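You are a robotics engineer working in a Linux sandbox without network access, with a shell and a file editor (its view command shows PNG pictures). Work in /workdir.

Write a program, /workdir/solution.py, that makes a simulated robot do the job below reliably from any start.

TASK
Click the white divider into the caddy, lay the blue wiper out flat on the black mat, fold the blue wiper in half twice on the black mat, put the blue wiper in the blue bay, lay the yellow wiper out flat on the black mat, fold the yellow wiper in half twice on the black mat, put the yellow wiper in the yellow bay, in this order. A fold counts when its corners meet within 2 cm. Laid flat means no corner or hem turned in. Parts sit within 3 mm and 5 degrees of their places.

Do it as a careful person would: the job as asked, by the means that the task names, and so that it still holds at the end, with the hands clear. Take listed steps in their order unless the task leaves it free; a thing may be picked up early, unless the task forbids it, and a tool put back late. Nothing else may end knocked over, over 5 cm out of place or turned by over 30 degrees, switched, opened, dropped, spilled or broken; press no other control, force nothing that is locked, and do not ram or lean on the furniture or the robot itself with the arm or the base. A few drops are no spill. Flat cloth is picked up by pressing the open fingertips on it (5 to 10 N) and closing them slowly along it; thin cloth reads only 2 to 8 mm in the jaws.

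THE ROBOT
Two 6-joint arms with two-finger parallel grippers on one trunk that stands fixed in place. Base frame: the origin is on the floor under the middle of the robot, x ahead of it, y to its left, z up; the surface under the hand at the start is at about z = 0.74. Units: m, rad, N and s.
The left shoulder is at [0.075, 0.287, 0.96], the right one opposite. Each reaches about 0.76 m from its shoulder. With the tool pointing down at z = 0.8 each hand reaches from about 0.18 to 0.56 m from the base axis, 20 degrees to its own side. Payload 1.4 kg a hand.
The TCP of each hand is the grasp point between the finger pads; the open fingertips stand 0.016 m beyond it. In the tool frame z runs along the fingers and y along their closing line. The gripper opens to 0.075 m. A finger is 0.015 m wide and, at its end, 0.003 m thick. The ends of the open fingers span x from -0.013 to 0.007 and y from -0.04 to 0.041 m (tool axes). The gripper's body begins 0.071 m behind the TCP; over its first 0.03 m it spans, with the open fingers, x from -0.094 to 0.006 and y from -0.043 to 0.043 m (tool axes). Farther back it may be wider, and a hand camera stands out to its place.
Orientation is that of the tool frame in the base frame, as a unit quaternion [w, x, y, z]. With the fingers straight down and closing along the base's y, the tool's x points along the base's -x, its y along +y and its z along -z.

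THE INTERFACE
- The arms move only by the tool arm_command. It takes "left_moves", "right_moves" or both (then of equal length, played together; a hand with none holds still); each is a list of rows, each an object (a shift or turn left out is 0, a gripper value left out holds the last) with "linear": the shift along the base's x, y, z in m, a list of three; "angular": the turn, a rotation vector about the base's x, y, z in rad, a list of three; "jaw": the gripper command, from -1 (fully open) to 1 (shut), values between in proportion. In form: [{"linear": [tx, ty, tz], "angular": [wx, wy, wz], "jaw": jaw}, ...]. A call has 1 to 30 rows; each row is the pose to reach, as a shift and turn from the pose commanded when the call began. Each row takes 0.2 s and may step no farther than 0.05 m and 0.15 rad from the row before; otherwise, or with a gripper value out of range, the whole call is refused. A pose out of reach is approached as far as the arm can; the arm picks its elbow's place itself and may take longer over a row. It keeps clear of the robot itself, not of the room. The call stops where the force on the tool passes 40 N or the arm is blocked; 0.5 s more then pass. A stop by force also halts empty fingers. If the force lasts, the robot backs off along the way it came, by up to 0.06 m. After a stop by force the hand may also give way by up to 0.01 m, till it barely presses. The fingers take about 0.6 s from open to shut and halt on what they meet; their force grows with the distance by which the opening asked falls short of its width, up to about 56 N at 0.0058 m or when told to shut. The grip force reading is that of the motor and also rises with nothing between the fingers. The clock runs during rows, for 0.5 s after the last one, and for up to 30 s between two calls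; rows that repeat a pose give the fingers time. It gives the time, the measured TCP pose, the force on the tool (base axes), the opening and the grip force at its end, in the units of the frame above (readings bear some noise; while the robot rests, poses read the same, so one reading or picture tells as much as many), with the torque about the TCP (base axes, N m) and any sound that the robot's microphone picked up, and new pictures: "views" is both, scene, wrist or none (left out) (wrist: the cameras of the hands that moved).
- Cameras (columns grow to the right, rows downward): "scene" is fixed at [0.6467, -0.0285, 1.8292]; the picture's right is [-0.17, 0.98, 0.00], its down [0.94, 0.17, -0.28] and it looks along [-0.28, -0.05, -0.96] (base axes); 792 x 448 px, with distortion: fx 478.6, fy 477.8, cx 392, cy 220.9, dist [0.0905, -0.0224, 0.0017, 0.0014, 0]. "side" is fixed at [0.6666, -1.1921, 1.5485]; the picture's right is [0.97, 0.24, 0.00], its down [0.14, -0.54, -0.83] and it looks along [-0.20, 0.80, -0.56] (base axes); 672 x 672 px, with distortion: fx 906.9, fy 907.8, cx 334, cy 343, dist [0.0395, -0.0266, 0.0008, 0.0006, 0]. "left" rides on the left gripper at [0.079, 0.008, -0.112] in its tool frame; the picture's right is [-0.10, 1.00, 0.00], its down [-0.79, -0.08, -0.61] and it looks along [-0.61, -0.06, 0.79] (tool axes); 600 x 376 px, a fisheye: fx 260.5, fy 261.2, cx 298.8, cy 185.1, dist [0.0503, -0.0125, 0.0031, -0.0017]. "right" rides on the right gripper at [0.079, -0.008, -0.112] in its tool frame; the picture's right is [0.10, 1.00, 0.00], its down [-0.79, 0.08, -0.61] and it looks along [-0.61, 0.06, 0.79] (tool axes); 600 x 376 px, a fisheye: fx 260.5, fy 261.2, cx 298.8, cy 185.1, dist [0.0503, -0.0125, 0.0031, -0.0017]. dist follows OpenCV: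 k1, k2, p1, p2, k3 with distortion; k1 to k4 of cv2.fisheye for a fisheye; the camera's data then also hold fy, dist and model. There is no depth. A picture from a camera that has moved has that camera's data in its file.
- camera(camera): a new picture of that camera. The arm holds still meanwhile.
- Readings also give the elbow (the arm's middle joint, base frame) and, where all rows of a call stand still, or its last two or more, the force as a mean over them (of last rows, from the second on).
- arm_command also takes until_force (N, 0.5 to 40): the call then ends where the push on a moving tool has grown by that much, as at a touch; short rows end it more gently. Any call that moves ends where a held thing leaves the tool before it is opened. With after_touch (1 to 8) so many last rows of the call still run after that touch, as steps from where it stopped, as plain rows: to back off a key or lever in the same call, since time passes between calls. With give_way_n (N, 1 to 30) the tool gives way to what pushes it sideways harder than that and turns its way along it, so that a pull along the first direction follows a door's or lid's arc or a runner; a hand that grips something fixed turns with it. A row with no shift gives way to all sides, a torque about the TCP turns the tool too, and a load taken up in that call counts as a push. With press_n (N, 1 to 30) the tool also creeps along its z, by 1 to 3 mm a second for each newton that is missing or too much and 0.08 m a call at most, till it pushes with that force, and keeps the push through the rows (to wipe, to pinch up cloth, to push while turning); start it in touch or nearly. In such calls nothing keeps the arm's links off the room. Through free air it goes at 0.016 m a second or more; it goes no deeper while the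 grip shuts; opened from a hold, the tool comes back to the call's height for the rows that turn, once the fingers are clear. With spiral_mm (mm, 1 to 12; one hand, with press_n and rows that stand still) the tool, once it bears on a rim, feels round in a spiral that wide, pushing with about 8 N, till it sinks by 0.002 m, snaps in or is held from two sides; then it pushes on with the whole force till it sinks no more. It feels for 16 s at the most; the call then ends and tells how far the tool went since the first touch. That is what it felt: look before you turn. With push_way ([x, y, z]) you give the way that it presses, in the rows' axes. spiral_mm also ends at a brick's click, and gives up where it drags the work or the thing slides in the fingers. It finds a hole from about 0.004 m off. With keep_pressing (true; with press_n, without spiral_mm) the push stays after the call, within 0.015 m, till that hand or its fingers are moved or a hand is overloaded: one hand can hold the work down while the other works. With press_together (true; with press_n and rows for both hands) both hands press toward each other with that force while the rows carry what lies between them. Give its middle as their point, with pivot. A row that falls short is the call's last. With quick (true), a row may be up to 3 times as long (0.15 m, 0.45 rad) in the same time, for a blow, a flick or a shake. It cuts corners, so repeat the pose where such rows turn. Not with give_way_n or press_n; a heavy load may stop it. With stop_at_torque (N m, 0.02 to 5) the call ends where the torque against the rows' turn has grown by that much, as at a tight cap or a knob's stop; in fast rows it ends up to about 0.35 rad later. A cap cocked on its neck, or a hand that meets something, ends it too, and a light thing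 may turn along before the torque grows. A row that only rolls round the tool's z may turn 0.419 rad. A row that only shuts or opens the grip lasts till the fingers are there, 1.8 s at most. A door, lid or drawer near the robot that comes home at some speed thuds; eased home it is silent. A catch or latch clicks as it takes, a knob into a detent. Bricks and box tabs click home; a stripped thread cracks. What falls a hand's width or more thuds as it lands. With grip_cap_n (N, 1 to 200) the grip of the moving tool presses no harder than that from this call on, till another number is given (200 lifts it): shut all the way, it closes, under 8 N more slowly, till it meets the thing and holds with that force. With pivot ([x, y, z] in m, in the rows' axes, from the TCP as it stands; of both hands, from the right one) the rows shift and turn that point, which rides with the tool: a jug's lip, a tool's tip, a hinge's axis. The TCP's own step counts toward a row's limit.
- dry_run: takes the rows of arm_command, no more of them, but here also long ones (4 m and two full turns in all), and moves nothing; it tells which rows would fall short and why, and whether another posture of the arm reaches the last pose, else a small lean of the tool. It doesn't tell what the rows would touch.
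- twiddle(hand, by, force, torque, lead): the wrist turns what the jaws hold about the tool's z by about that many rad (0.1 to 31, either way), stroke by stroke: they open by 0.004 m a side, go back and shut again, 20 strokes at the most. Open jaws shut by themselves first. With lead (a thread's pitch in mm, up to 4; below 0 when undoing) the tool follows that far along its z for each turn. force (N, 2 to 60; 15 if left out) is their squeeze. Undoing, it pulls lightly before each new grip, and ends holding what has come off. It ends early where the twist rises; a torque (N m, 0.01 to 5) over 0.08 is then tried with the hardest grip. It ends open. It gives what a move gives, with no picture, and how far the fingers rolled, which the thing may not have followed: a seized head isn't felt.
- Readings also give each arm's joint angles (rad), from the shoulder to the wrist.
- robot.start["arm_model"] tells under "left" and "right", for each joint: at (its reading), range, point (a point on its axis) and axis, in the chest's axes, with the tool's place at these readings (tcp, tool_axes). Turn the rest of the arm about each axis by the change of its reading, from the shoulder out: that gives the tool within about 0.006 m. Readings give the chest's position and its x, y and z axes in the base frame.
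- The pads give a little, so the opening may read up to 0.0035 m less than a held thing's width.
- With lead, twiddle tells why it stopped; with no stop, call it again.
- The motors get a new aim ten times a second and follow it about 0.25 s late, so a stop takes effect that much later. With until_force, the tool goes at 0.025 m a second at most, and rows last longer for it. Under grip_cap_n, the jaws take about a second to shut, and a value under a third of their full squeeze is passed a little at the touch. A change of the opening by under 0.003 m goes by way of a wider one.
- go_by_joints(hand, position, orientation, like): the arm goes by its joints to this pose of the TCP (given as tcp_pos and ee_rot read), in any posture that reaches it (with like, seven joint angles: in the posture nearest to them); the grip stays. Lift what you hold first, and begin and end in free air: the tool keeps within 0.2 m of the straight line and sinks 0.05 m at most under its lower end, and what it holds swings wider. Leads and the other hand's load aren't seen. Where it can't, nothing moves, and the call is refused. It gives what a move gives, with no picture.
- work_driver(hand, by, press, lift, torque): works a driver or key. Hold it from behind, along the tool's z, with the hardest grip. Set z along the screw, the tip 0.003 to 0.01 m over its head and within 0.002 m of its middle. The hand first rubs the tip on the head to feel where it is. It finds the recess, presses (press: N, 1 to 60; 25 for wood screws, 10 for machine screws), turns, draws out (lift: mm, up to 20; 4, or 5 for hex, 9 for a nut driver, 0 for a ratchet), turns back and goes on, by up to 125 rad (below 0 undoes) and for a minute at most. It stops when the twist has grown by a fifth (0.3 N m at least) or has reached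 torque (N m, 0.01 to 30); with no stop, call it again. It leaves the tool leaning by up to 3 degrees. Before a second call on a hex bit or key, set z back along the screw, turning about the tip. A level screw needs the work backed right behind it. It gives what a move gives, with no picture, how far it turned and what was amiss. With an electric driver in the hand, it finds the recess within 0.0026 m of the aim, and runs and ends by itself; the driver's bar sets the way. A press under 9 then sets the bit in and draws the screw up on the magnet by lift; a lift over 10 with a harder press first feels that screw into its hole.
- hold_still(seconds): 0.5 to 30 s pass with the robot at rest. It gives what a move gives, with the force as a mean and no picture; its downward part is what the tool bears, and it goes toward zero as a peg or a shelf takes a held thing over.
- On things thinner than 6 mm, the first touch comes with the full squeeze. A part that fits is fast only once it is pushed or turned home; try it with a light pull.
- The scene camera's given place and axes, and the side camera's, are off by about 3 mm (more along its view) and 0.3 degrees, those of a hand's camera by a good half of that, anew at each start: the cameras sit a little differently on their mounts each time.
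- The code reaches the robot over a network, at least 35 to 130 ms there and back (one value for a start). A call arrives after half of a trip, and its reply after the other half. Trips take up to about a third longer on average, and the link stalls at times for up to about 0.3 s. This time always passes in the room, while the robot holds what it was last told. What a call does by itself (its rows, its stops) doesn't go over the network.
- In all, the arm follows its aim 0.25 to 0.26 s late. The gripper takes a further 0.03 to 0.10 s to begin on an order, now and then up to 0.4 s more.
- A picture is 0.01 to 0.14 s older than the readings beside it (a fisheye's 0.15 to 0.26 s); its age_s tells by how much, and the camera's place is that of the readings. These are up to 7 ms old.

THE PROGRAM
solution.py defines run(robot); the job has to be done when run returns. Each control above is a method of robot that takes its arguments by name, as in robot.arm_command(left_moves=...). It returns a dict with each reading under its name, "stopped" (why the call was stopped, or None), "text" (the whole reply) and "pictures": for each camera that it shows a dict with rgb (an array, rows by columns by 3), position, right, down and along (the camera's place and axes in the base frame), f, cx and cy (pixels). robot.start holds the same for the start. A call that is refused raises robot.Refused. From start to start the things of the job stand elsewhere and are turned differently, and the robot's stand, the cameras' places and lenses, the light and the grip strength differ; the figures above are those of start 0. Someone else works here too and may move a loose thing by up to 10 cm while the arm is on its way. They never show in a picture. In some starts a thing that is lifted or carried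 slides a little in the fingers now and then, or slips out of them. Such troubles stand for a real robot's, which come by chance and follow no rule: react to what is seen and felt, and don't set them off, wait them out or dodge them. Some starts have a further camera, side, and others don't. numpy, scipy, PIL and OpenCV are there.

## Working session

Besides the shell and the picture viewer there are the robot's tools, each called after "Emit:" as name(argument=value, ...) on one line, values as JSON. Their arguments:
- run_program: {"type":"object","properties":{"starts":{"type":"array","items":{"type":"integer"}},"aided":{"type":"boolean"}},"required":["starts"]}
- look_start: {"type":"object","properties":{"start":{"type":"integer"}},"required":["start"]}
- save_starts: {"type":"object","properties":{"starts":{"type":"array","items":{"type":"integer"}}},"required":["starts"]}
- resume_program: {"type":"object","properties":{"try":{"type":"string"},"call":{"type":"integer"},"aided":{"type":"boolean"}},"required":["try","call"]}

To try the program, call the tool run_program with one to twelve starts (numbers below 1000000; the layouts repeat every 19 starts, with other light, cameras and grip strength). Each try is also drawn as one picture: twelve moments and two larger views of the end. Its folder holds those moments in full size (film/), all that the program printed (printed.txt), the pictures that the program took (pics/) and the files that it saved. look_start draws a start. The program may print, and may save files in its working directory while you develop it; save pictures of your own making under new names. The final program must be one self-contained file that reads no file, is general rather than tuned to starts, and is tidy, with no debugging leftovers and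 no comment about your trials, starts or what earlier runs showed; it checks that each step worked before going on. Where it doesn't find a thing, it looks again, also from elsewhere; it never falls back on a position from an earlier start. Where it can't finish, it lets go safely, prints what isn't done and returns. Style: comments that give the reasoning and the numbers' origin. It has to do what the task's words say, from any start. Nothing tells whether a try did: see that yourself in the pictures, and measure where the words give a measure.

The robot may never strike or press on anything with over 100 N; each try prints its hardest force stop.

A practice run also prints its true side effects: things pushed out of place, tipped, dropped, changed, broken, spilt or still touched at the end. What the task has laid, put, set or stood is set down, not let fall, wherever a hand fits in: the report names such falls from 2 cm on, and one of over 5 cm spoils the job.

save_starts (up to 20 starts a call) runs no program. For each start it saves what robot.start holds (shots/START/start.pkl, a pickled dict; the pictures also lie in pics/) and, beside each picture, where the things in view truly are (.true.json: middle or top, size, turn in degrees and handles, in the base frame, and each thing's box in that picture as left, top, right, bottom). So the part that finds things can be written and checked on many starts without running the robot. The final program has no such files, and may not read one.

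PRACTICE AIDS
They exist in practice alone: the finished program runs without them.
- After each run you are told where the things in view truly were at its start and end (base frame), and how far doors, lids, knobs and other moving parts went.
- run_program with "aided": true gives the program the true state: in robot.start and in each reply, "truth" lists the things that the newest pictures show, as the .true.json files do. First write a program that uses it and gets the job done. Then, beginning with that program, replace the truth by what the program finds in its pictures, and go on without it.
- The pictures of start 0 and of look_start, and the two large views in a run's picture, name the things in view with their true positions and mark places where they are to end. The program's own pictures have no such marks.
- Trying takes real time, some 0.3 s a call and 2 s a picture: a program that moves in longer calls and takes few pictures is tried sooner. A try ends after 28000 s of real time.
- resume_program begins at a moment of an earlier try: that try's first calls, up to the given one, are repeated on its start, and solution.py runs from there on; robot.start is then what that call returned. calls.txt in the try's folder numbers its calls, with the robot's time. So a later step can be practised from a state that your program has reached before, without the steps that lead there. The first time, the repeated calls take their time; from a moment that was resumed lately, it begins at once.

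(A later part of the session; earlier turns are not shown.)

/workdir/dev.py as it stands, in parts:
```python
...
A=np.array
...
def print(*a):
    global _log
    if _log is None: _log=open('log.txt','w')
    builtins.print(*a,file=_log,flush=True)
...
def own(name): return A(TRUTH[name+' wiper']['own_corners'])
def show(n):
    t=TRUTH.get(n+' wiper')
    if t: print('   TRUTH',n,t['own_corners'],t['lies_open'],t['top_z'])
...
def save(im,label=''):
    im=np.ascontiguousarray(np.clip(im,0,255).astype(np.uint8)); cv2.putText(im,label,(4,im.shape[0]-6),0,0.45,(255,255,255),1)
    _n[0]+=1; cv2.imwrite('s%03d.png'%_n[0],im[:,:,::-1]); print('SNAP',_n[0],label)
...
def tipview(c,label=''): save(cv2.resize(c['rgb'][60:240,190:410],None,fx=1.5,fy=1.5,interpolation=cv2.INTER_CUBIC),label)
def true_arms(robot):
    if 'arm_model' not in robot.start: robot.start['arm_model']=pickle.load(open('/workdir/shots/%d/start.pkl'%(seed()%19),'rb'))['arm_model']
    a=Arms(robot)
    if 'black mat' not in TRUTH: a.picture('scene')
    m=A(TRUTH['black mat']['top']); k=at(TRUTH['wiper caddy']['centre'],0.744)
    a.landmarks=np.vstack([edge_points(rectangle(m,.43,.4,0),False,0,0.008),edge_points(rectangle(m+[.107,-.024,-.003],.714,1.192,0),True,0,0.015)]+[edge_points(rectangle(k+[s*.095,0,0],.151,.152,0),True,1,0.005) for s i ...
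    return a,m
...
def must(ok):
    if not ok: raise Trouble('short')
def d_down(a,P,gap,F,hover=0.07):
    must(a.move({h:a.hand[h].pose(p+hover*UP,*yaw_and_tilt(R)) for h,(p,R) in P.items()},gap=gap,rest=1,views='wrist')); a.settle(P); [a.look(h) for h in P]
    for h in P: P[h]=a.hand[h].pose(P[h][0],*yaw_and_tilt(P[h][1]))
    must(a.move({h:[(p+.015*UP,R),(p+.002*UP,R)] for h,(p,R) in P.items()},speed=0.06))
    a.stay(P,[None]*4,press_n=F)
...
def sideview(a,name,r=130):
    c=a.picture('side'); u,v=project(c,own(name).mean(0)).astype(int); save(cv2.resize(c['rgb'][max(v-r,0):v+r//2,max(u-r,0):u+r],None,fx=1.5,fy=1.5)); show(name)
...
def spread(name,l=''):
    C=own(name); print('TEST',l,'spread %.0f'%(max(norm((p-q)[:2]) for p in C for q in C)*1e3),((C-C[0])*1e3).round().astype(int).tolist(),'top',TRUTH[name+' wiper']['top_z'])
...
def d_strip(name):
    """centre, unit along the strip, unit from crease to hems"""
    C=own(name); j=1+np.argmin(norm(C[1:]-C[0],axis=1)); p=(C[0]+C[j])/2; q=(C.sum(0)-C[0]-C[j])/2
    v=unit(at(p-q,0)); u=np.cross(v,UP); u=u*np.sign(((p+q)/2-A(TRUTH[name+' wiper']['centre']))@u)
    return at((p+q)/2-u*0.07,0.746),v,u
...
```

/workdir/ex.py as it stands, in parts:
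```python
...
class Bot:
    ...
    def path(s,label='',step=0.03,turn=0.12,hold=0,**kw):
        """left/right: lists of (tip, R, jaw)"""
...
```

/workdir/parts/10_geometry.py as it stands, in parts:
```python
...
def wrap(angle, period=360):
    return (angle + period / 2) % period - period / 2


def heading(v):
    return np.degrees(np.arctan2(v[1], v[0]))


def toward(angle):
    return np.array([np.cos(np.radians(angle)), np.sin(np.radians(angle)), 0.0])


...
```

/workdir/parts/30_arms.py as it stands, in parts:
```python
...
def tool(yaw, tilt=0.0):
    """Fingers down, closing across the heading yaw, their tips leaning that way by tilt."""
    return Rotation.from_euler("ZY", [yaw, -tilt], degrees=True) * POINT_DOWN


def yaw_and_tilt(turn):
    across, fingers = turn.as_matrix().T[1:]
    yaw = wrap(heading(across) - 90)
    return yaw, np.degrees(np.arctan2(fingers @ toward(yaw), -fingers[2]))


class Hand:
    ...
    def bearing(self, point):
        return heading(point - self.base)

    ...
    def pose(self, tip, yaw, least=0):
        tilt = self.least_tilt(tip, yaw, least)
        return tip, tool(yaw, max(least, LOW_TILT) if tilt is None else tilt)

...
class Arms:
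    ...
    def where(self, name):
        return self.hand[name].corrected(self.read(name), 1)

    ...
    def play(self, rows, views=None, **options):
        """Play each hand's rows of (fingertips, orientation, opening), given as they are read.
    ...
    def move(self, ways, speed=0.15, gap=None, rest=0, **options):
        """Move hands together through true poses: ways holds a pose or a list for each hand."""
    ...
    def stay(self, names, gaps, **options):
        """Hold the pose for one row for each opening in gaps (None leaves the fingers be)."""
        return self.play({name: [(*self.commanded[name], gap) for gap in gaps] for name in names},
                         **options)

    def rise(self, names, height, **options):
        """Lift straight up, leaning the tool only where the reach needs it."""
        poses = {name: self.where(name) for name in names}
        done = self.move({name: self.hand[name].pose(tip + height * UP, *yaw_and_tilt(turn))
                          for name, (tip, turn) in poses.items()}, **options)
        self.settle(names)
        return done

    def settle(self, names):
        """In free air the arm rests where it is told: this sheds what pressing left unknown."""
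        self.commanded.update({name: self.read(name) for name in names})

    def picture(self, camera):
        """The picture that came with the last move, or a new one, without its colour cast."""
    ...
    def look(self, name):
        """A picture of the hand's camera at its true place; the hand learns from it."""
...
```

Emit:
resume_program(try="026_start2", call=77, aided=true)

```text
start 2: the program ran to its end; ended at 264 s after 19 calls; force stops 0; side effects: wiper blue is still touched; picture: runs/028_start2/film.png
truly, at the start (base frame, m): white divider middle [0.424, -0.333, 0.771], turned 2.0 degrees; blue wiper middle [0.321, 0.248, 0.762], its own corners [[0.276, 0.338, 0.741], [0.282, 0.236, 0.741], [0.331, 0.142, 0.741], [0.39, 0.315, 0.743]], 30% lying open; black mat top [0.47, -0.09, 0.743], turned -90.0 degrees; blue bay top [0.356, -0.46, 0.744], turned -90.0 degrees; yellow wiper middle [0.576, 0.195, 0.758], its own corners [[0.566, 0.26, 0.741], [0.625, 0.181, 0.741], [0.621, 0.081, 0.744], [0.458, 0.233, 0.741]], 33% lying open; yellow bay top [0.544, -0.46, 0.744], turned -90.0 degrees; wiper caddy middle [0.45, -0.46, 0.758], turned -90.0 degrees
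truly, at the end (base frame, m): white divider middle [0.424, -0.333, 0.771], turned 2.0 degrees; blue wiper middle [0.351, -0.085, 0.754], its own corners [[0.437, -0.141, 0.744], [0.413, -0.144, 0.744], [0.4, -0.158, 0.744], [0.423, -0.15, 0.747]], 23% lying open; black mat top [0.47, -0.09, 0.743], turned -90.0 degrees; blue bay top [0.356, -0.46, 0.744], turned -90.0 degrees; yellow wiper middle [0.576, 0.195, 0.758], its own corners [[0.566, 0.26, 0.741], [0.625, 0.181, 0.741], [0.621, 0.081, 0.744], [0.458, 0.233, 0.741]], 33% lying open; yellow bay top [0.544, -0.46, 0.744], turned -90.0 degrees; wiper caddy middle [0.45, -0.46, 0.758], turned -90.0 degrees
```

```bash
/workdir/lg 028 240 'TEST|>>|Error|line '
```

```text
13:54:18
TEST mat [ 0.47  -0.09   0.743]
TEST [ 0.4428 -0.0255  0.9066] [ 0.4491 -0.1254  0.9059] [0.771 0.792 0.791 0.787]
TEST hang [[0.0, 0.0], [8.0, 16.0], [-3.0, 17.0], [13.0, 15.0]] True
TEST toward 1:1.5 spread 34 [[0, 0, 0], [-22, -10, 3], [-29, -17, 0], [-12, -9, 4]] top 0.775
TEST hang [[0.0, 0.0], [5.0, 20.0], [-8.0, 19.0], [6.0, 18.0]] True
TEST away 1:1.5 spread 25 [[0, 0, 0], [17, -12, -2], [17, -19, 3], [21, -13, -3]] top 0.774
TEST hang [[0.0, 0.0], [10.0, 20.0], [-7.0, 23.0], [11.0, 18.0]] True
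TEST toward early spread 33 [[0, 0, 0], [-23, -10, 2], [-28, -17, 0], [-12, -9, 4]] top 0.777
TEST hang [[0.0, 0.0], [6.0, 14.0], [-3.0, 18.0], [8.0, 15.0]] True
TEST toward roll35 spread 33 [[0, 0, 0], [-21, -15, 4], [-26, -21, 0], [-12, -10, 6]] top 0.777
TEST hang [[0.0, 0.0], [6.0, 18.0], [-2.0, 20.0], [8.0, 17.0]] True
TEST away roll25 spread 27 [[0, 0, 0], [15, -13, -3], [14, -18, 4], [22, -16, -3]] top 0.781
TEST hang [[0.0, 0.0], [7.0, 14.0], [-3.0, 18.0], [7.0, 15.0]] True
TEST toward high spread 41 [[0, 0, 0], [-24, -3, 0], [-37, -17, 0], [-14, -9, 3]] top 0.794
96 264.4 s arm_command
```

View /workdir/tmp/a.png

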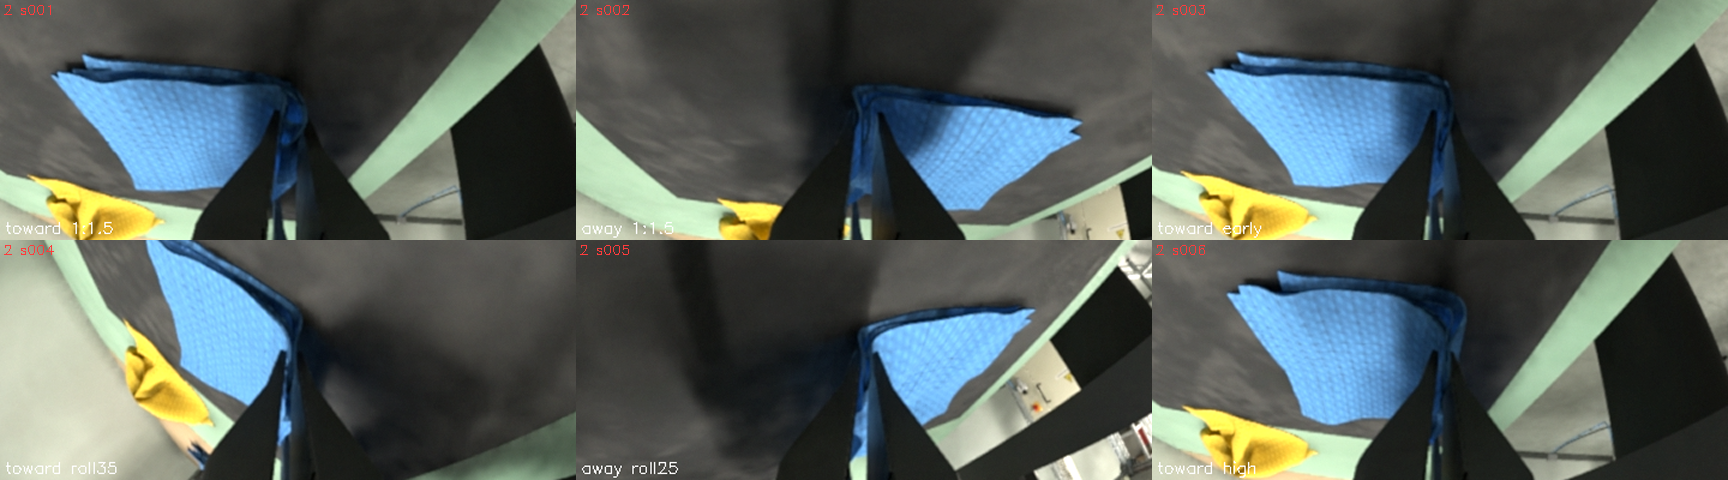

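```bash
cd /workdir; cat >> dev.py <<'E'
def d_foldE(a,name,gap=0.04,hold=0.004,F=12,mg=0.016,me=0.014,tilt=22,taut=0.002,roll=0,x0=0.36):
    c,v,u=d_strip(name); u=u*np.sign(u[1]); v=v*np.sign(v[0]); C=own(name); held=np.argsort(C@v)[:2]; free=np.argsort(C@v)[2:]
    def see(l,w=100): save(np.hstack([a.picture(h)['rgb'][40:250,300-w:300+w]*1.4 for h in HANDS]),l); print('TEST',l,a.gap('left'),a.gap('right'),a.reply['left_grasp_force'],a.reply['right_grasp_force'],own(name).tolist())
    p0=c-v*(0.14-me-gap/2)
    P={h:a.hand[h].pose(p0+SIDE[h]*u*(0.07-mg),heading(-SIDE[h]*u),tilt) for h in HANDS}
    d_down(a,P,gap,F); a.stay(HANDS,[gap*0.7,gap*0.35,hold,hold],press_n=F,views='wrist'); see('shut')
    L=0.285-me-gap
    def go(*ws): return {h:[(p+UP*z+(x-p0[0])*v+SIDE[h]*u*taut,Rotation.from_rotvec(u*np.radians(r))*R) for x,z,r in ws] for h,(p,R) in P.items()}
    must(a.move(go((p0[0],0.02,0),(x0+0.04,L*0.7,0),(x0-0.03,L+0.035,0)),speed=0.1,rest=4,views='wrist')); see('hang')
    must(a.move(go((x0-0.02,L,0),(x0+0.14,L-0.125,0)),speed=0.07,rest=2,views='wrist')); see('half',200)
    e=own(name)[free].mean(0); xe=p0[0]+(e-p0)@v+me+gap; du=(e-p0)@u+0.07; print('TEST xe',xe,du)
    P={h:(p+du*u,R) for h,(p,R) in P.items()}
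    must(a.move(go((xe+0.04,L-0.145,roll/2),(xe+0.005,0.04,roll),(xe-0.004,0.025,roll)),speed=0.06,rest=2,views='wrist')); see('over',200)
    must(a.move(go((xe,0.008,roll)),speed=0.04,rest=2,views='wrist')); see('down',200)
    a.stay(HANDS,[0.015,0.03,0.04,0.05],views='wrist'); see('open',200)
    a.rise(HANDS,0.06,speed=0.06,views='wrist'); see('off',200); spread(name,'free')
E
cat > solution.py <<'E'
import sys; sys.path.insert(0,'/workdir')
from dev import *
@guard
def run(robot):
    a,m=true_arms(robot); name='blue'; d_foldE(a,name)
E
```

```text
(no output)
```

Emit:
resume_program(try="023_start2", call=68, aided=true)

```text
start 2: the program ran to its end; ended at 200 s after 5 calls; force stops 0; side effects: wiper blue is still touched; picture: runs/029_start2/film.png
truly, at the start (base frame, m): white divider middle [0.424, -0.333, 0.771], turned 2.0 degrees; blue wiper middle [0.321, 0.248, 0.762], its own corners [[0.276, 0.338, 0.741], [0.282, 0.236, 0.741], [0.331, 0.142, 0.741], [0.39, 0.315, 0.743]], 30% lying open; black mat top [0.47, -0.09, 0.743], turned -90.0 degrees; blue bay top [0.356, -0.46, 0.744], turned -90.0 degrees; yellow wiper middle [0.576, 0.195, 0.758], its own corners [[0.566, 0.26, 0.741], [0.625, 0.181, 0.741], [0.621, 0.081, 0.744], [0.458, 0.233, 0.741]], 33% lying open; yellow bay top [0.544, -0.46, 0.744], turned -90.0 degrees; wiper caddy middle [0.45, -0.46, 0.758], turned -90.0 degrees
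truly, at the end (base frame, m): white divider middle [0.424, -0.333, 0.771], turned 2.0 degrees; blue wiper middle [0.427, -0.074, 0.746], its own corners [[0.574, -0.132, 0.744], [0.297, -0.143, 0.744], [0.31, -0.146, 0.747], [0.565, -0.137, 0.745]], 48% lying open; black mat top [0.47, -0.09, 0.743], turned -90.0 degrees; blue bay top [0.356, -0.46, 0.744], turned -90.0 degrees; yellow wiper middle [0.576, 0.195, 0.758], its own corners [[0.566, 0.26, 0.741], [0.625, 0.181, 0.741], [0.621, 0.081, 0.744], [0.458, 0.233, 0.741]], 33% lying open; yellow bay top [0.544, -0.46, 0.744], turned -90.0 degrees; wiper caddy middle [0.45, -0.46, 0.758], turned -90.0 degrees
EXC
```

```bash
/workdir/lg 029 200 'TEST|>>|Error|line '
```

```text
13:55:34
TEST shut 0.0046 0.0048 5.1 4.2 [[0.574, -0.132, 0.744], [0.313, -0.144, 0.743], [0.31, -0.145, 0.745], [0.565, -0.137, 0.745]]
      >> stopped in row 3 (right hand): the held thing left the tool; the commanded pose is now the measured one
  File "/workdir/dev.py", line 36, in g
  File "solution.py", line 5, in run
  File "/workdir/dev.py", line 177, in d_foldE
  File "/workdir/dev.py", line 88, in must
73 200.3 s arm_command
```

View /workdir/tmp/a.png

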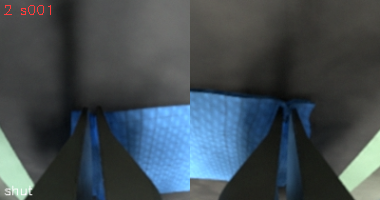

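```bash
cd /workdir; sed -i 's/d_foldE(a,name)/d_foldE(a,name,gap=0.045,hold=0.002,mg=0.025,me=0.014,tilt=29)/' solution.py
```

```text
(no output)
```

Emit:
resume_program(try="023_start2", call=68, aided=true)

```text
start 2: the program ran to its end; ended at 236 s after 10 calls; force stops 0; side effects: none; picture: runs/030_start2/film.png
truly, at the start (base frame, m): white divider middle [0.424, -0.333, 0.771], turned 2.0 degrees; blue wiper middle [0.321, 0.248, 0.762], its own corners [[0.276, 0.338, 0.741], [0.282, 0.236, 0.741], [0.331, 0.142, 0.741], [0.39, 0.315, 0.743]], 30% lying open; black mat top [0.47, -0.09, 0.743], turned -90.0 degrees; blue bay top [0.356, -0.46, 0.744], turned -90.0 degrees; yellow wiper middle [0.576, 0.195, 0.758], its own corners [[0.566, 0.26, 0.741], [0.625, 0.181, 0.741], [0.621, 0.081, 0.744], [0.458, 0.233, 0.741]], 33% lying open; yellow bay top [0.544, -0.46, 0.744], turned -90.0 degrees; wiper caddy middle [0.45, -0.46, 0.758], turned -90.0 degrees
truly, at the end (base frame, m): white divider middle [0.424, -0.333, 0.771], turned 2.0 degrees; blue wiper middle [0.441, -0.061, 0.751], its own corners [[0.356, -0.099, 0.748], [0.433, -0.082, 0.748], [0.394, -0.119, 0.761], [0.375, -0.152, 0.746]], 29% lying open; black mat top [0.47, -0.09, 0.743], turned -90.0 degrees; blue bay top [0.356, -0.46, 0.744], turned -90.0 degrees; yellow wiper middle [0.576, 0.195, 0.758], its own corners [[0.566, 0.26, 0.741], [0.625, 0.181, 0.741], [0.621, 0.081, 0.744], [0.458, 0.233, 0.741]], 33% lying open; yellow bay top [0.544, -0.46, 0.744], turned -90.0 degrees; wiper caddy middle [0.45, -0.46, 0.758], turned -90.0 degrees
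```

```bash
/workdir/lg 030 200 'TEST|>>|Error|line '
```

```text
13:57:22
TEST shut 0.0073 0.0021 39.6 47.0 [[0.569, -0.12, 0.744], [0.31, -0.143, 0.744], [0.329, -0.132, 0.764], [0.561, -0.125, 0.745]]
TEST hang 0.0043 0.0021 17.6 46.8 [[0.35, -0.102, 0.744], [0.253, -0.036, 0.926], [0.335, -0.141, 1.019], [0.329, -0.153, 0.776]]
TEST half 0.0043 0.0021 17.7 46.6 [[0.361, -0.102, 0.747], [0.426, -0.053, 0.767], [0.5, -0.132, 0.853], [0.383, -0.155, 0.747]]
TEST xe 0.42859827302600184 0.014208463658563583
TEST over 0.0043 0.0021 17.7 46.9 [[0.361, -0.103, 0.747], [0.436, -0.082, 0.75], [0.425, -0.122, 0.778], [0.384, -0.156, 0.747]]
TEST down 0.0043 0.0021 17.4 47.1 [[0.361, -0.103, 0.747], [0.437, -0.082, 0.747], [0.426, -0.122, 0.766], [0.385, -0.155, 0.747]]
TEST open 0.05 0.05 0.1 0.1 [[0.356, -0.099, 0.748], [0.434, -0.082, 0.748], [0.419, -0.121, 0.765], [0.376, -0.152, 0.746]]
TEST off 0.05 0.0498 0.1 0.0 [[0.356, -0.099, 0.748], [0.433, -0.082, 0.748], [0.394, -0.119, 0.761], [0.375, -0.152, 0.746]]
TEST free spread 91 [[0, 0, 0], [77, 17, 0], [38, -20, 13], [19, -53, -2]] top 0.773
78 235.8 s arm_command
```

View /workdir/tmp/a.png

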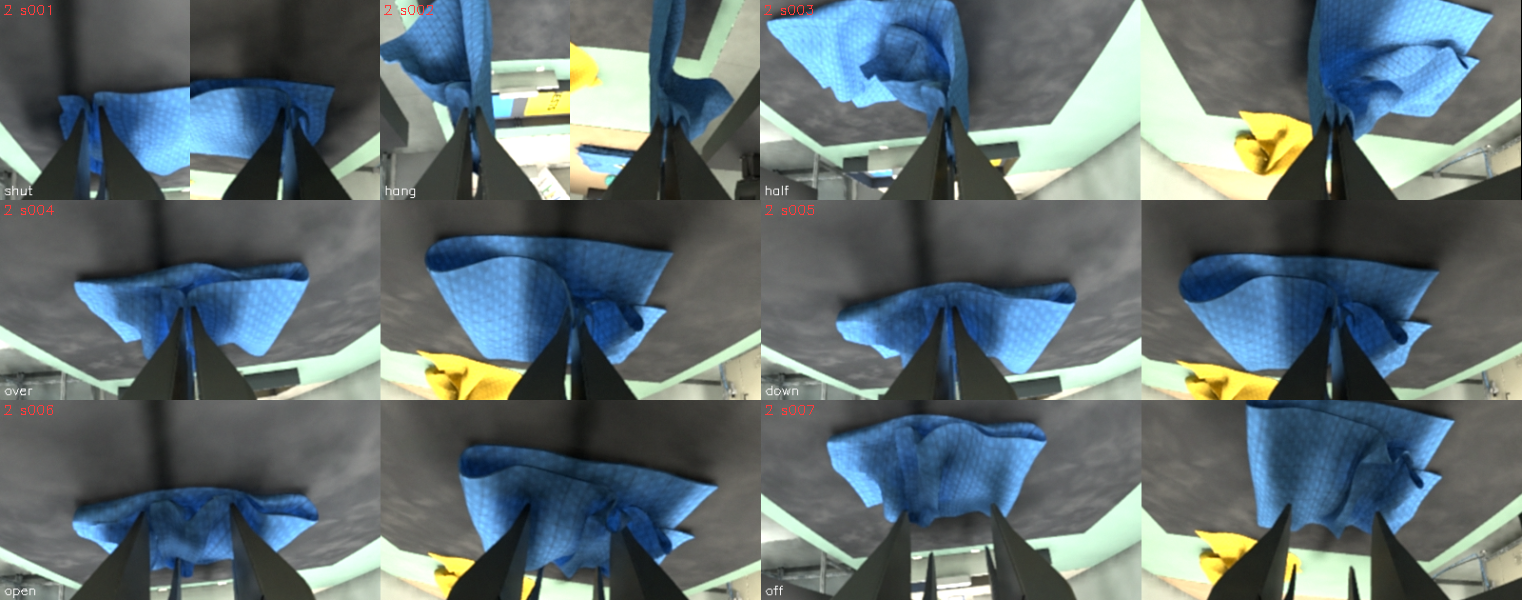

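```bash
cd /workdir; cat >> dev.py <<'E'
def runno(): return int(re.search(r'(\d+)_start',os.getcwd()).group(1))
def d_foldA(a,name,gap=0.072,hold=0.004,holdc=0.003,F=12,mg=0.024,tilt=28,taut=0.0,off=0.0,sg=1,n=3,x0=0.41,free=True):
    c,v,u=d_strip(name); u=u*np.sign(u[1]); v=v*np.sign(v[0]); C=own(name)
    def see(l,w=70): save(np.hstack([a.picture(h)['rgb'][5:235,300-w:300+w]*1.4 for h in HANDS]),l); print('TEST',l,a.gap('left'),a.gap('right'),a.reply['left_grasp_force'],a.reply['right_grasp_force'],own(name)[:,2],((own(name)-C)@v*1e3).round(),((own(name)-C)@u*1e3).round())
    P={h:a.hand[h].pose(c+v*off+SIDE[h]*u*(0.07-mg),heading(-SIDE[h]*u),tilt) for h in HANDS}
    d_down(a,P,gap,F); a.stay(HANDS,list(np.linspace(gap,0.02,n+1)[1:]),press_n=F,views='wrist'); see('20')
    a.play({h:[(*a.commanded[h],g)]*2 for h,g in(('left',holdc),('right',hold))},press_n=F,views='wrist'); see('shut')
    def go(*ws): return {h:[(p+UP*z+(x-c[0])*v+SIDE[h]*u*taut,R) for x,z in ws] for h,(p,R) in P.items()}
    for k in range(2):
        if a.move(go((c[0],0.03),(c[0],0.15),(x0-sg*0.09,0.155)),speed=0.08,rest=4,views='wrist'): break
    see('hang')
    a.move(go((x0-sg*0.09,0.135),(x0+sg*0.08,0.012),(x0+sg*0.09,0.006)),speed=0.07,views='wrist'); spread(name,'laid'); save(a.picture('right')['rgb'][60:260,60:540]*1.3)
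    if not free: return
    a.move({h:(a.where(h)[0]+0.006*UP,a.where(h)[1]) for h in HANDS},gap=0.03,rest=2)
    a.move({h:(a.where(h)[0]+0.05*UP+0.02*sg*v+SIDE[h]*u*0.03,a.where(h)[1]) for h in HANDS},speed=0.06,rest=2,views='wrist'); spread(name,'free'); save(a.picture('right')['rgb'][40:240,100:500]*1.3)
E
cat > solution.py <<'E'
import sys; sys.path.insert(0,'/workdir')
from dev import *
@guard
def run(robot):
    a,m=true_arms(robot); name='blue'
    d_foldA(a,name,**{31:dict(),32:dict(F=6,hold=0.005),33:dict(F=12,hold=0.0,holdc=0,n=8)}[runno()])
E
```

```text
(no output)
```

Emit:
resume_program(try="023_start2", call=68, aided=true)

```text
start 2: the program ran to its end; ended at 215 s after 10 calls; force stops 0; side effects: none; picture: runs/031_start2/film.png
truly, at the start (base frame, m): white divider middle [0.424, -0.333, 0.771], turned 2.0 degrees; blue wiper middle [0.321, 0.248, 0.762], its own corners [[0.276, 0.338, 0.741], [0.282, 0.236, 0.741], [0.331, 0.142, 0.741], [0.39, 0.315, 0.743]], 30% lying open; black mat top [0.47, -0.09, 0.743], turned -90.0 degrees; blue bay top [0.356, -0.46, 0.744], turned -90.0 degrees; yellow wiper middle [0.576, 0.195, 0.758], its own corners [[0.566, 0.26, 0.741], [0.625, 0.181, 0.741], [0.621, 0.081, 0.744], [0.458, 0.233, 0.741]], 33% lying open; yellow bay top [0.544, -0.46, 0.744], turned -90.0 degrees; wiper caddy middle [0.45, -0.46, 0.758], turned -90.0 degrees
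truly, at the end (base frame, m): white divider middle [0.424, -0.333, 0.771], turned 2.0 degrees; blue wiper middle [0.448, -0.076, 0.75], its own corners [[0.377, -0.139, 0.744], [0.37, -0.134, 0.745], [0.384, -0.149, 0.753], [0.409, -0.154, 0.746]], 26% lying open; black mat top [0.47, -0.09, 0.743], turned -90.0 degrees; blue bay top [0.356, -0.46, 0.744], turned -90.0 degrees; yellow wiper middle [0.576, 0.195, 0.758], its own corners [[0.566, 0.26, 0.741], [0.625, 0.181, 0.741], [0.621, 0.081, 0.744], [0.458, 0.233, 0.741]], 33% lying open; yellow bay top [0.544, -0.46, 0.744], turned -90.0 degrees; wiper caddy middle [0.45, -0.46, 0.758], turned -90.0 degrees
```

Emit:
resume_program(try="023_start2", call=68, aided=true)

```text
start 2: the program ran to its end; ended at 214 s after 9 calls; force stops 0; side effects: none; picture: runs/032_start2/film.png
truly, at the start (base frame, m): white divider middle [0.424, -0.333, 0.771], turned 2.0 degrees; blue wiper middle [0.321, 0.248, 0.762], its own corners [[0.276, 0.338, 0.741], [0.282, 0.236, 0.741], [0.331, 0.142, 0.741], [0.39, 0.315, 0.743]], 30% lying open; black mat top [0.47, -0.09, 0.743], turned -90.0 degrees; blue bay top [0.356, -0.46, 0.744], turned -90.0 degrees; yellow wiper middle [0.576, 0.195, 0.758], its own corners [[0.566, 0.26, 0.741], [0.625, 0.181, 0.741], [0.621, 0.081, 0.744], [0.458, 0.233, 0.741]], 33% lying open; yellow bay top [0.544, -0.46, 0.744], turned -90.0 degrees; wiper caddy middle [0.45, -0.46, 0.758], turned -90.0 degrees
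truly, at the end (base frame, m): white divider middle [0.424, -0.333, 0.771], turned 2.0 degrees; blue wiper middle [0.426, -0.056, 0.753], its own corners [[0.365, -0.092, 0.744], [0.35, -0.095, 0.744], [0.356, -0.124, 0.747], [0.363, -0.114, 0.747]], 27% lying open; black mat top [0.47, -0.09, 0.743], turned -90.0 degrees; blue bay top [0.356, -0.46, 0.744], turned -90.0 degrees; yellow wiper middle [0.576, 0.195, 0.758], its own corners [[0.566, 0.26, 0.741], [0.625, 0.181, 0.741], [0.621, 0.081, 0.744], [0.458, 0.233, 0.741]], 33% lying open; yellow bay top [0.544, -0.46, 0.744], turned -90.0 degrees; wiper caddy middle [0.45, -0.46, 0.758], turned -90.0 degrees
```

Emit:
resume_program(try="023_start2", call=68, aided=true)

```text
start 2: the program ran to its end; ended at 218 s after 9 calls; force stops 0; side effects: none; picture: runs/033_start2/film.png
truly, at the start (base frame, m): white divider middle [0.424, -0.333, 0.771], turned 2.0 degrees; blue wiper middle [0.321, 0.248, 0.762], its own corners [[0.276, 0.338, 0.741], [0.282, 0.236, 0.741], [0.331, 0.142, 0.741], [0.39, 0.315, 0.743]], 30% lying open; black mat top [0.47, -0.09, 0.743], turned -90.0 degrees; blue bay top [0.356, -0.46, 0.744], turned -90.0 degrees; yellow wiper middle [0.576, 0.195, 0.758], its own corners [[0.566, 0.26, 0.741], [0.625, 0.181, 0.741], [0.621, 0.081, 0.744], [0.458, 0.233, 0.741]], 33% lying open; yellow bay top [0.544, -0.46, 0.744], turned -90.0 degrees; wiper caddy middle [0.45, -0.46, 0.758], turned -90.0 degrees
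truly, at the end (base frame, m): white divider middle [0.424, -0.333, 0.771], turned 2.0 degrees; blue wiper middle [0.433, -0.073, 0.748], its own corners [[0.348, -0.121, 0.745], [0.373, -0.149, 0.744], [0.373, -0.152, 0.752], [0.372, -0.137, 0.744]], 27% lying open; black mat top [0.47, -0.09, 0.743], turned -90.0 degrees; blue bay top [0.356, -0.46, 0.744], turned -90.0 degrees; yellow wiper middle [0.576, 0.195, 0.758], its own corners [[0.566, 0.26, 0.741], [0.625, 0.181, 0.741], [0.621, 0.081, 0.744], [0.458, 0.233, 0.741]], 33% lying open; yellow bay top [0.544, -0.46, 0.744], turned -90.0 degrees; wiper caddy middle [0.45, -0.46, 0.758], turned -90.0 degrees
```

```bash
/workdir/lg '03[123]' 220 'TEST|>>|Error|line '
```

```text
14:01:15
      >> stopped in row 3 (right hand): the held thing left the tool; the commanded pose is now the measured one
TEST 20 0.0232 0.0197 0.3 1.2 [0.744 0.744 0.751 0.745] [-15.  17.  17. -20.] [4. 7. 9. 2.]
      >> stopped in row 2 (right hand): the held thing left the tool; the commanded pose is now the measured one
TEST shut 0.0048 0.0049 46.1 3.2 [0.744 0.744 0.752 0.745] [-20.  17.  46. -29.] [ 2.  9. -5.  0.]
      >> stopped in row 4 (right hand): the held thing left the tool; the commanded pose is now the measured one
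TEST hang 0.0066 0.0044 22.9 6.5 [0.77  0.779 0.797 0.792] [-252.   13.   -5. -249.] [ -2.   4. -15.  -9.]
TEST laid spread 44 [[0, 0, 0], [-7, 5, 1], [9, -11, 7], [32, -15, 3]] top 0.774
TEST free spread 44 [[0, 0, 0], [-7, 5, 1], [7, -10, 9], [32, -15, 2]] top 0.771
TEST 20 0.0196 0.0196 1.2 0.1 [0.744 0.744 0.751 0.746] [-2. 11. 18. -6.] [18. 13. 11. 17.]
TEST shut 0.0059 0.0041 18.6 1.9 [0.744 0.744 0.75  0.745] [ -4.  12.  21. -11.] [22. 15. 11. 18.]
TEST hang 0.0057 0.0037 18.6 0.4 [0.744 0.746 0.763 0.762] [-221.   10.    6. -247.] [55. 44. 21. 22.]
TEST laid spread 31 [[0, 0, 0], [-15, -6, 0], [-4, -31, 1], [-2, -22, 0]] top 0.773
TEST free spread 33 [[0, 0, 0], [-15, -3, 0], [-9, -32, 3], [-2, -22, 3]] top 0.773
TEST 20 0.0193 0.0189 4.3 0.1 [0.744 0.744 0.751 0.746] [-11.  22.  22. -14.] [8. 5. 7. 9.]
TEST shut 0.0068 0.0033 18.5 54.7 [0.744 0.744 0.75  0.745] [-10.  26.  28. -18.] [13.  3.  4. 10.]
TEST hang 0.0068 0.0033 19.1 55.0 [0.748 0.778 0.783 0.77 ] [-261.   26.   13. -255.] [20. -3. -9.  6.]
TEST laid spread 41 [[0, 0, 0], [26, -27, -1], [27, -31, 4], [24, -15, -1]] top 0.77
TEST free spread 40 [[0, 0, 0], [25, -28, -1], [25, -31, 7], [24, -16, -1]] top 0.767
78 214.7 s arm_command
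77 214.2 s arm_command
77 217.8 s arm_command
```

View /workdir/tmp/a.png

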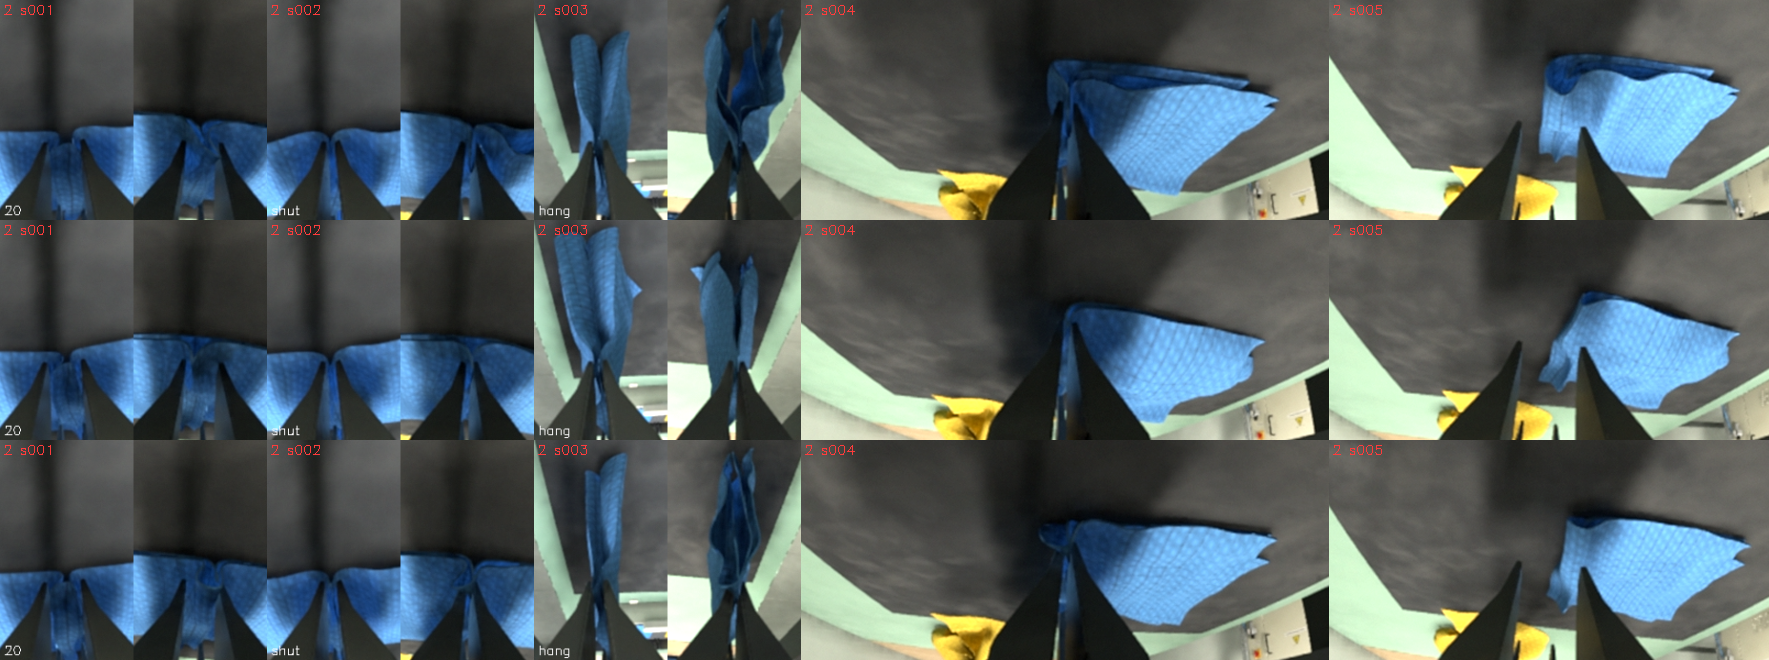

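```bash
cd /workdir; tail -10 runs/032*/calls.txt | tr '\n' ';'; cat > solution.py <<'E'
import sys; sys.path.insert(0,'/workdir')
from dev import *
@guard
def run(robot):
    a,m=true_arms(robot); name='blue'
    a.move({h:(a.where(h)[0]+A([0.08,0,0.08]),a.where(h)[1]) for h in HANDS},speed=0.08,rest=2,views='wrist'); spread(name,'two')
    (p,R),(q,S)=a.where('left'),a.where('right'); y,t=yaw_and_tilt(R)
    a.move({'right':(q+A([0,-0.01,0.01]),S)},gap=0.03,rest=2); a.move({'right':(q+A([0,-0.14,0.0]),S)})
    a.move({'left':(p,tool(y,t-40))},rest=4,views='wrist'); spread(name,'one'); sideview(a,name,170); save(a.picture('left')['rgb'][:260,150:450]*1.3)
    R=tool(y,t-40); c=a.commanded['left']
    a.play({'left':[(c[0]+UP*0.04*(k%2),c[1],None) for k in range(1,9)]+[(*c,None)]*5},views='wrist'); spread(name,'shaken'); sideview(a,name,170); save(a.picture('left')['rgb'][:260,150:450]*1.3)
    for sg in(1,-1):
        W=lambda x,z:(A([x,-0.04,0.746+z]),R)
        a.move({'left':[(at(a.where('left')[0],0.97),R),W(0.41-sg*0.1,0.22)]},speed=0.1,rest=4)
        a.move({'left':[W(0.41-sg*0.1,0.19),W(0.41+sg*0.1,0.012),W(0.41+sg*0.11,0.008)]},speed=0.07,views='wrist'); spread(name,'laid'); sideview(a,name,170); save(a.picture('left')['rgb'][:300]*1.3)
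E
```

```text
68 188.1 s arm_command;69 193.2 s arm_command;70 195.4 s arm_command;71 196.8 s arm_command;72 199.5 s arm_command;73 201.4 s arm_command;74 206.5 s arm_command;75 210.9 s arm_command;76 212.1 s arm_command;77 214.2 s arm_command;
```

Emit:
resume_program(try="032_start2", call=74, aided=true)

```text
start 2: the program ran to its end; ended at 218 s after 14 calls; force stops 0; side effects: wiper blue is still touched; picture: runs/034_start2/film.png
truly, at the start (base frame, m): white divider middle [0.424, -0.333, 0.771], turned 2.0 degrees; blue wiper middle [0.321, 0.248, 0.762], its own corners [[0.276, 0.338, 0.741], [0.282, 0.236, 0.741], [0.331, 0.142, 0.741], [0.39, 0.315, 0.743]], 30% lying open; black mat top [0.47, -0.09, 0.743], turned -90.0 degrees; blue bay top [0.356, -0.46, 0.744], turned -90.0 degrees; yellow wiper middle [0.576, 0.195, 0.758], its own corners [[0.566, 0.26, 0.741], [0.625, 0.181, 0.741], [0.621, 0.081, 0.744], [0.458, 0.233, 0.741]], 33% lying open; yellow bay top [0.544, -0.46, 0.744], turned -90.0 degrees; wiper caddy middle [0.45, -0.46, 0.758], turned -90.0 degrees
truly, at the end (base frame, m): white divider middle [0.424, -0.333, 0.771], turned 2.0 degrees; blue wiper middle [0.39, -0.063, 0.901], its own corners [[0.432, -0.06, 0.807], [0.379, -0.081, 0.81], [0.37, -0.106, 0.821], [0.444, -0.074, 0.821]], 12% lying open; black mat top [0.47, -0.09, 0.743], turned -90.0 degrees; blue bay top [0.356, -0.46, 0.744], turned -90.0 degrees; yellow wiper middle [0.576, 0.195, 0.758], its own corners [[0.566, 0.26, 0.741], [0.625, 0.181, 0.741], [0.621, 0.081, 0.744], [0.458, 0.233, 0.741]], 33% lying open; yellow bay top [0.544, -0.46, 0.744], turned -90.0 degrees; wiper caddy middle [0.45, -0.46, 0.758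], turned -90.0 degrees
```

```bash
/workdir/lg 034 260 'TEST|>>|Error|line '
```

```text
14:04:06
TEST two spread 65 [[0, 0, 0], [-43, -15, 11], [-50, -41, 28], [-18, -38, 28]] top 0.986
      >> left hand out of reach, approached as far as the arm can: row 2 (row 2: joint 4 at its end (1 is at the shoulder); short by 0.002 m and 0.052 rad)
TEST one spread 83 [[0, 0, 0], [-53, -24, 5], [-64, -50, 16], [11, -15, 15]] top 0.993
      >> left hand out of reach, approached as far as the arm can: row 1 (row 1: joint 4 at its end (1 is at the shoulder); short by 0.037 m and 0.0 rad)
TEST shaken spread 82 [[0, 0, 0], [-54, -25, 4], [-61, -50, 15], [13, -14, 14]] top 0.992
      >> left hand out of reach, approached as far as the arm can: row 1 (row 1: joint 4 at its end (1 is at the shoulder); short by 0.002 m and 0.087 rad)
      >> left hand out of reach, approached as far as the arm can: row 1 (row 1: joint 4 at its end (1 is at the shoulder); short by 0.006 m and 0.052 rad)
TEST laid spread 83 [[0, 0, 0], [-55, -20, 5], [-64, -45, 16], [13, -14, 14]] top 0.987
      >> left hand out of reach, approached as far as the arm can: row 1 (row 1: joint 4 at its end (1 is at the shoulder); short by 0.002 m and 0.105 rad)
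      >> left hand out of reach, approached as far as the arm can: row 1 (row 1: joint 4 at its end (1 is at the shoulder); short by 0.012 m and 0.052 rad)
TEST laid spread 82 [[0, 0, 0], [-53, -21, 4], [-63, -46, 15], [13, -14, 15]] top 0.984
88 217.7 s camera
```

View /workdir/tmp/a.png

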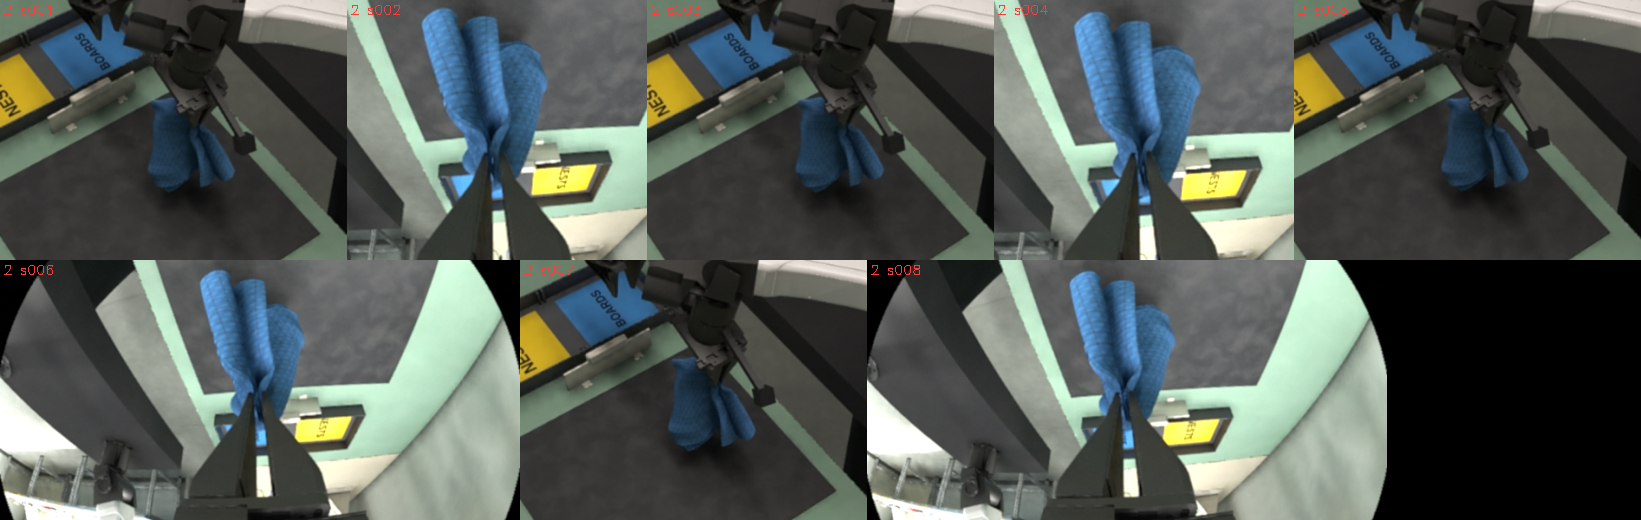

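```bash
cd /workdir; cat >> dev.py <<'E'
def d_plough(a,h,name,inner,out,gap,F=10,roll=2,tilt=0,hold=0.002,n=6,pics=True,yaw=None,share=1.0):
    """inner: where the pinning finger stands; out: heading to the other finger"""
    o=toward(out); b=a.hand[h].bearing(inner)
    if yaw is None: yaw=min((out+90,out-90),key=lambda y:abs(wrap(y-b)))
    p,R=a.hand[h].pose(at(inner,0.745)+o*gap/2,yaw,tilt); t=yaw_and_tilt(R)[1]
    p=p+toward(yaw)*0.008*min(t/8,1); R=Rotation.from_rotvec(np.cross(UP,o)*np.radians(roll))*R
    must(a.move({h:a.hand[h].pose(p+0.07*UP,yaw,t)},gap=gap,rest=1,views='wrist')); a.settle([h]); a.look(h)
    a.move({h:[(p+.015*UP,R),(p+.002*UP,R)]},speed=0.06); a.stay([h],[None]*4,press_n=F,views='wrist'); tipview(a.picture(h),'press')
    q,S=a.commanded[h]; rows=[(q-share*o*(gap-g)/2,S,g) for g in list(np.linspace(gap,hold,n+1)[1:])+[hold]]
    if pics:
        a.play({h:rows[:n-2]},press_n=F,views='wrist'); tipview(a.picture(h),'half'); d=a.commanded[h][0]-rows[n-3][0]; rows=[(r[0]+d[2]*UP,a.commanded[h][1],r[2]) for r in rows[n-2:]]
    a.play({h:rows},press_n=F,views='wrist'); tipview(a.picture(h),'shut %.1f %.0f'%(a.gap(h)*1e3,a.reply[h+'_grasp_force']))
def d_held(a,h,name,l=''):
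    C=own(name); p=a.where(h)[0]; i=np.sort(np.argsort(norm(C-p,axis=1))[:2]); print('TEST',l,h,'gap %.1f f %.0f'%(a.gap(h)*1e3,a.reply[h+'_grasp_force']),i,((C[i]-p)*1e3).round().tolist())
E
cat > solution.py <<'E'
import sys; sys.path.insert(0,'/workdir')
from dev import *
@guard
def run(robot):
    a,m=true_arms(robot); name='blue'; h='right'; C=own(name)
    near,far=(C[1]+C[2])/2,(C[0]+C[3])/2
    T={35:[(near+toward(45)*0.048,225,0.06),(far+A([-0.04,0.02,0]),0,0.052)],36:[(near+A([0.04,0.02,0]),180,0.052),(far+toward(135)*0.06,-45,0.045)]}[runno()]
    for inner,out,gap in T:
        d_plough(a,h,name,inner,out,gap); d_held(a,h,name,'shut')
        a.rise([h],0.04,speed=0.05,rest=3,views='wrist'); tipview(a.picture(h),'up'); d_held(a,h,name,'up')
        a.rise([h],-0.03,speed=0.05); a.stay([h],[0.02,0.05]); a.rise([h],0.06,views='wrist'); tipview(a.picture(h),'free'); show(name)
E
```

```text
(no output)
```

Emit:
resume_program(try="023_start2", call=68, aided=true)

```text
start 2: the program ran to its end; ended at 216 s after 14 calls; force stops 1, the hardest at 46 N; side effects: none; picture: runs/035_start2/film.png
truly, at the start (base frame, m): white divider middle [0.424, -0.333, 0.771], turned 2.0 degrees; blue wiper middle [0.321, 0.248, 0.762], its own corners [[0.276, 0.338, 0.741], [0.282, 0.236, 0.741], [0.331, 0.142, 0.741], [0.39, 0.315, 0.743]], 30% lying open; black mat top [0.47, -0.09, 0.743], turned -90.0 degrees; blue bay top [0.356, -0.46, 0.744], turned -90.0 degrees; yellow wiper middle [0.576, 0.195, 0.758], its own corners [[0.566, 0.26, 0.741], [0.625, 0.181, 0.741], [0.621, 0.081, 0.744], [0.458, 0.233, 0.741]], 33% lying open; yellow bay top [0.544, -0.46, 0.744], turned -90.0 degrees; wiper caddy middle [0.45, -0.46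, 0.758], turned -90.0 degrees
truly, at the end (base frame, m): white divider middle [0.424, -0.333, 0.771], turned 2.0 degrees; blue wiper middle [0.433, -0.074, 0.746], its own corners [[0.569, -0.123, 0.744], [0.303, -0.136, 0.745], [0.309, -0.134, 0.76], [0.555, -0.133, 0.756]], 49% lying open; black mat top [0.47, -0.09, 0.743], turned -90.0 degrees; blue bay top [0.356, -0.46, 0.744], turned -90.0 degrees; yellow wiper middle [0.576, 0.195, 0.758], its own corners [[0.566, 0.26, 0.741], [0.625, 0.181, 0.741], [0.621, 0.081, 0.744], [0.458, 0.233, 0.741]], 33% lying open; yellow bay top [0.544, -0.46, 0.744], turned -90.0 degrees; wiper caddy middle [0.45, -0.46, 0.758], turned -90.0 degrees; folded blue t-shirt middle [0.452, 0.801, 0.769], turned -89.0 degrees; folded blue t-shirt middle [0.46, 0.792, 0.749], turned -91.0 degrees
EXC
```

Emit:
resume_program(try="023_start2", call=68, aided=true)

```text
start 2: the program ran to its end; ended at 225 s after 18 calls; force stops 0; side effects: none; picture: runs/036_start2/film.png
truly, at the start (base frame, m): white divider middle [0.424, -0.333, 0.771], turned 2.0 degrees; blue wiper middle [0.321, 0.248, 0.762], its own corners [[0.276, 0.338, 0.741], [0.282, 0.236, 0.741], [0.331, 0.142, 0.741], [0.39, 0.315, 0.743]], 30% lying open; black mat top [0.47, -0.09, 0.743], turned -90.0 degrees; blue bay top [0.356, -0.46, 0.744], turned -90.0 degrees; yellow wiper middle [0.576, 0.195, 0.758], its own corners [[0.566, 0.26, 0.741], [0.625, 0.181, 0.741], [0.621, 0.081, 0.744], [0.458, 0.233, 0.741]], 33% lying open; yellow bay top [0.544, -0.46, 0.744], turned -90.0 degrees; wiper caddy middle [0.45, -0.46, 0.758], turned -90.0 degrees
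truly, at the end (base frame, m): white divider middle [0.424, -0.333, 0.771], turned 2.0 degrees; blue wiper middle [0.419, -0.084, 0.75], its own corners [[0.524, -0.131, 0.744], [0.305, -0.148, 0.752], [0.309, -0.152, 0.762], [0.514, -0.141, 0.746]], 42% lying open; black mat top [0.47, -0.09, 0.743], turned -90.0 degrees; blue bay top [0.356, -0.46, 0.744], turned -90.0 degrees; yellow wiper middle [0.576, 0.195, 0.758], its own corners [[0.566, 0.26, 0.741], [0.625, 0.181, 0.741], [0.621, 0.081, 0.744], [0.458, 0.233, 0.741]], 33% lying open; yellow bay top [0.544, -0.46, 0.744], turned -90.0 degrees; wiper caddy middle [0.45, -0.46, 0.758], turned -90.0 degrees; folded blue t-shirt middle [0.452, 0.801, 0.769], turned -89.0 degrees; folded blue t-shirt middle [0.46, 0.792, 0.749], turned -91.0 degrees
```

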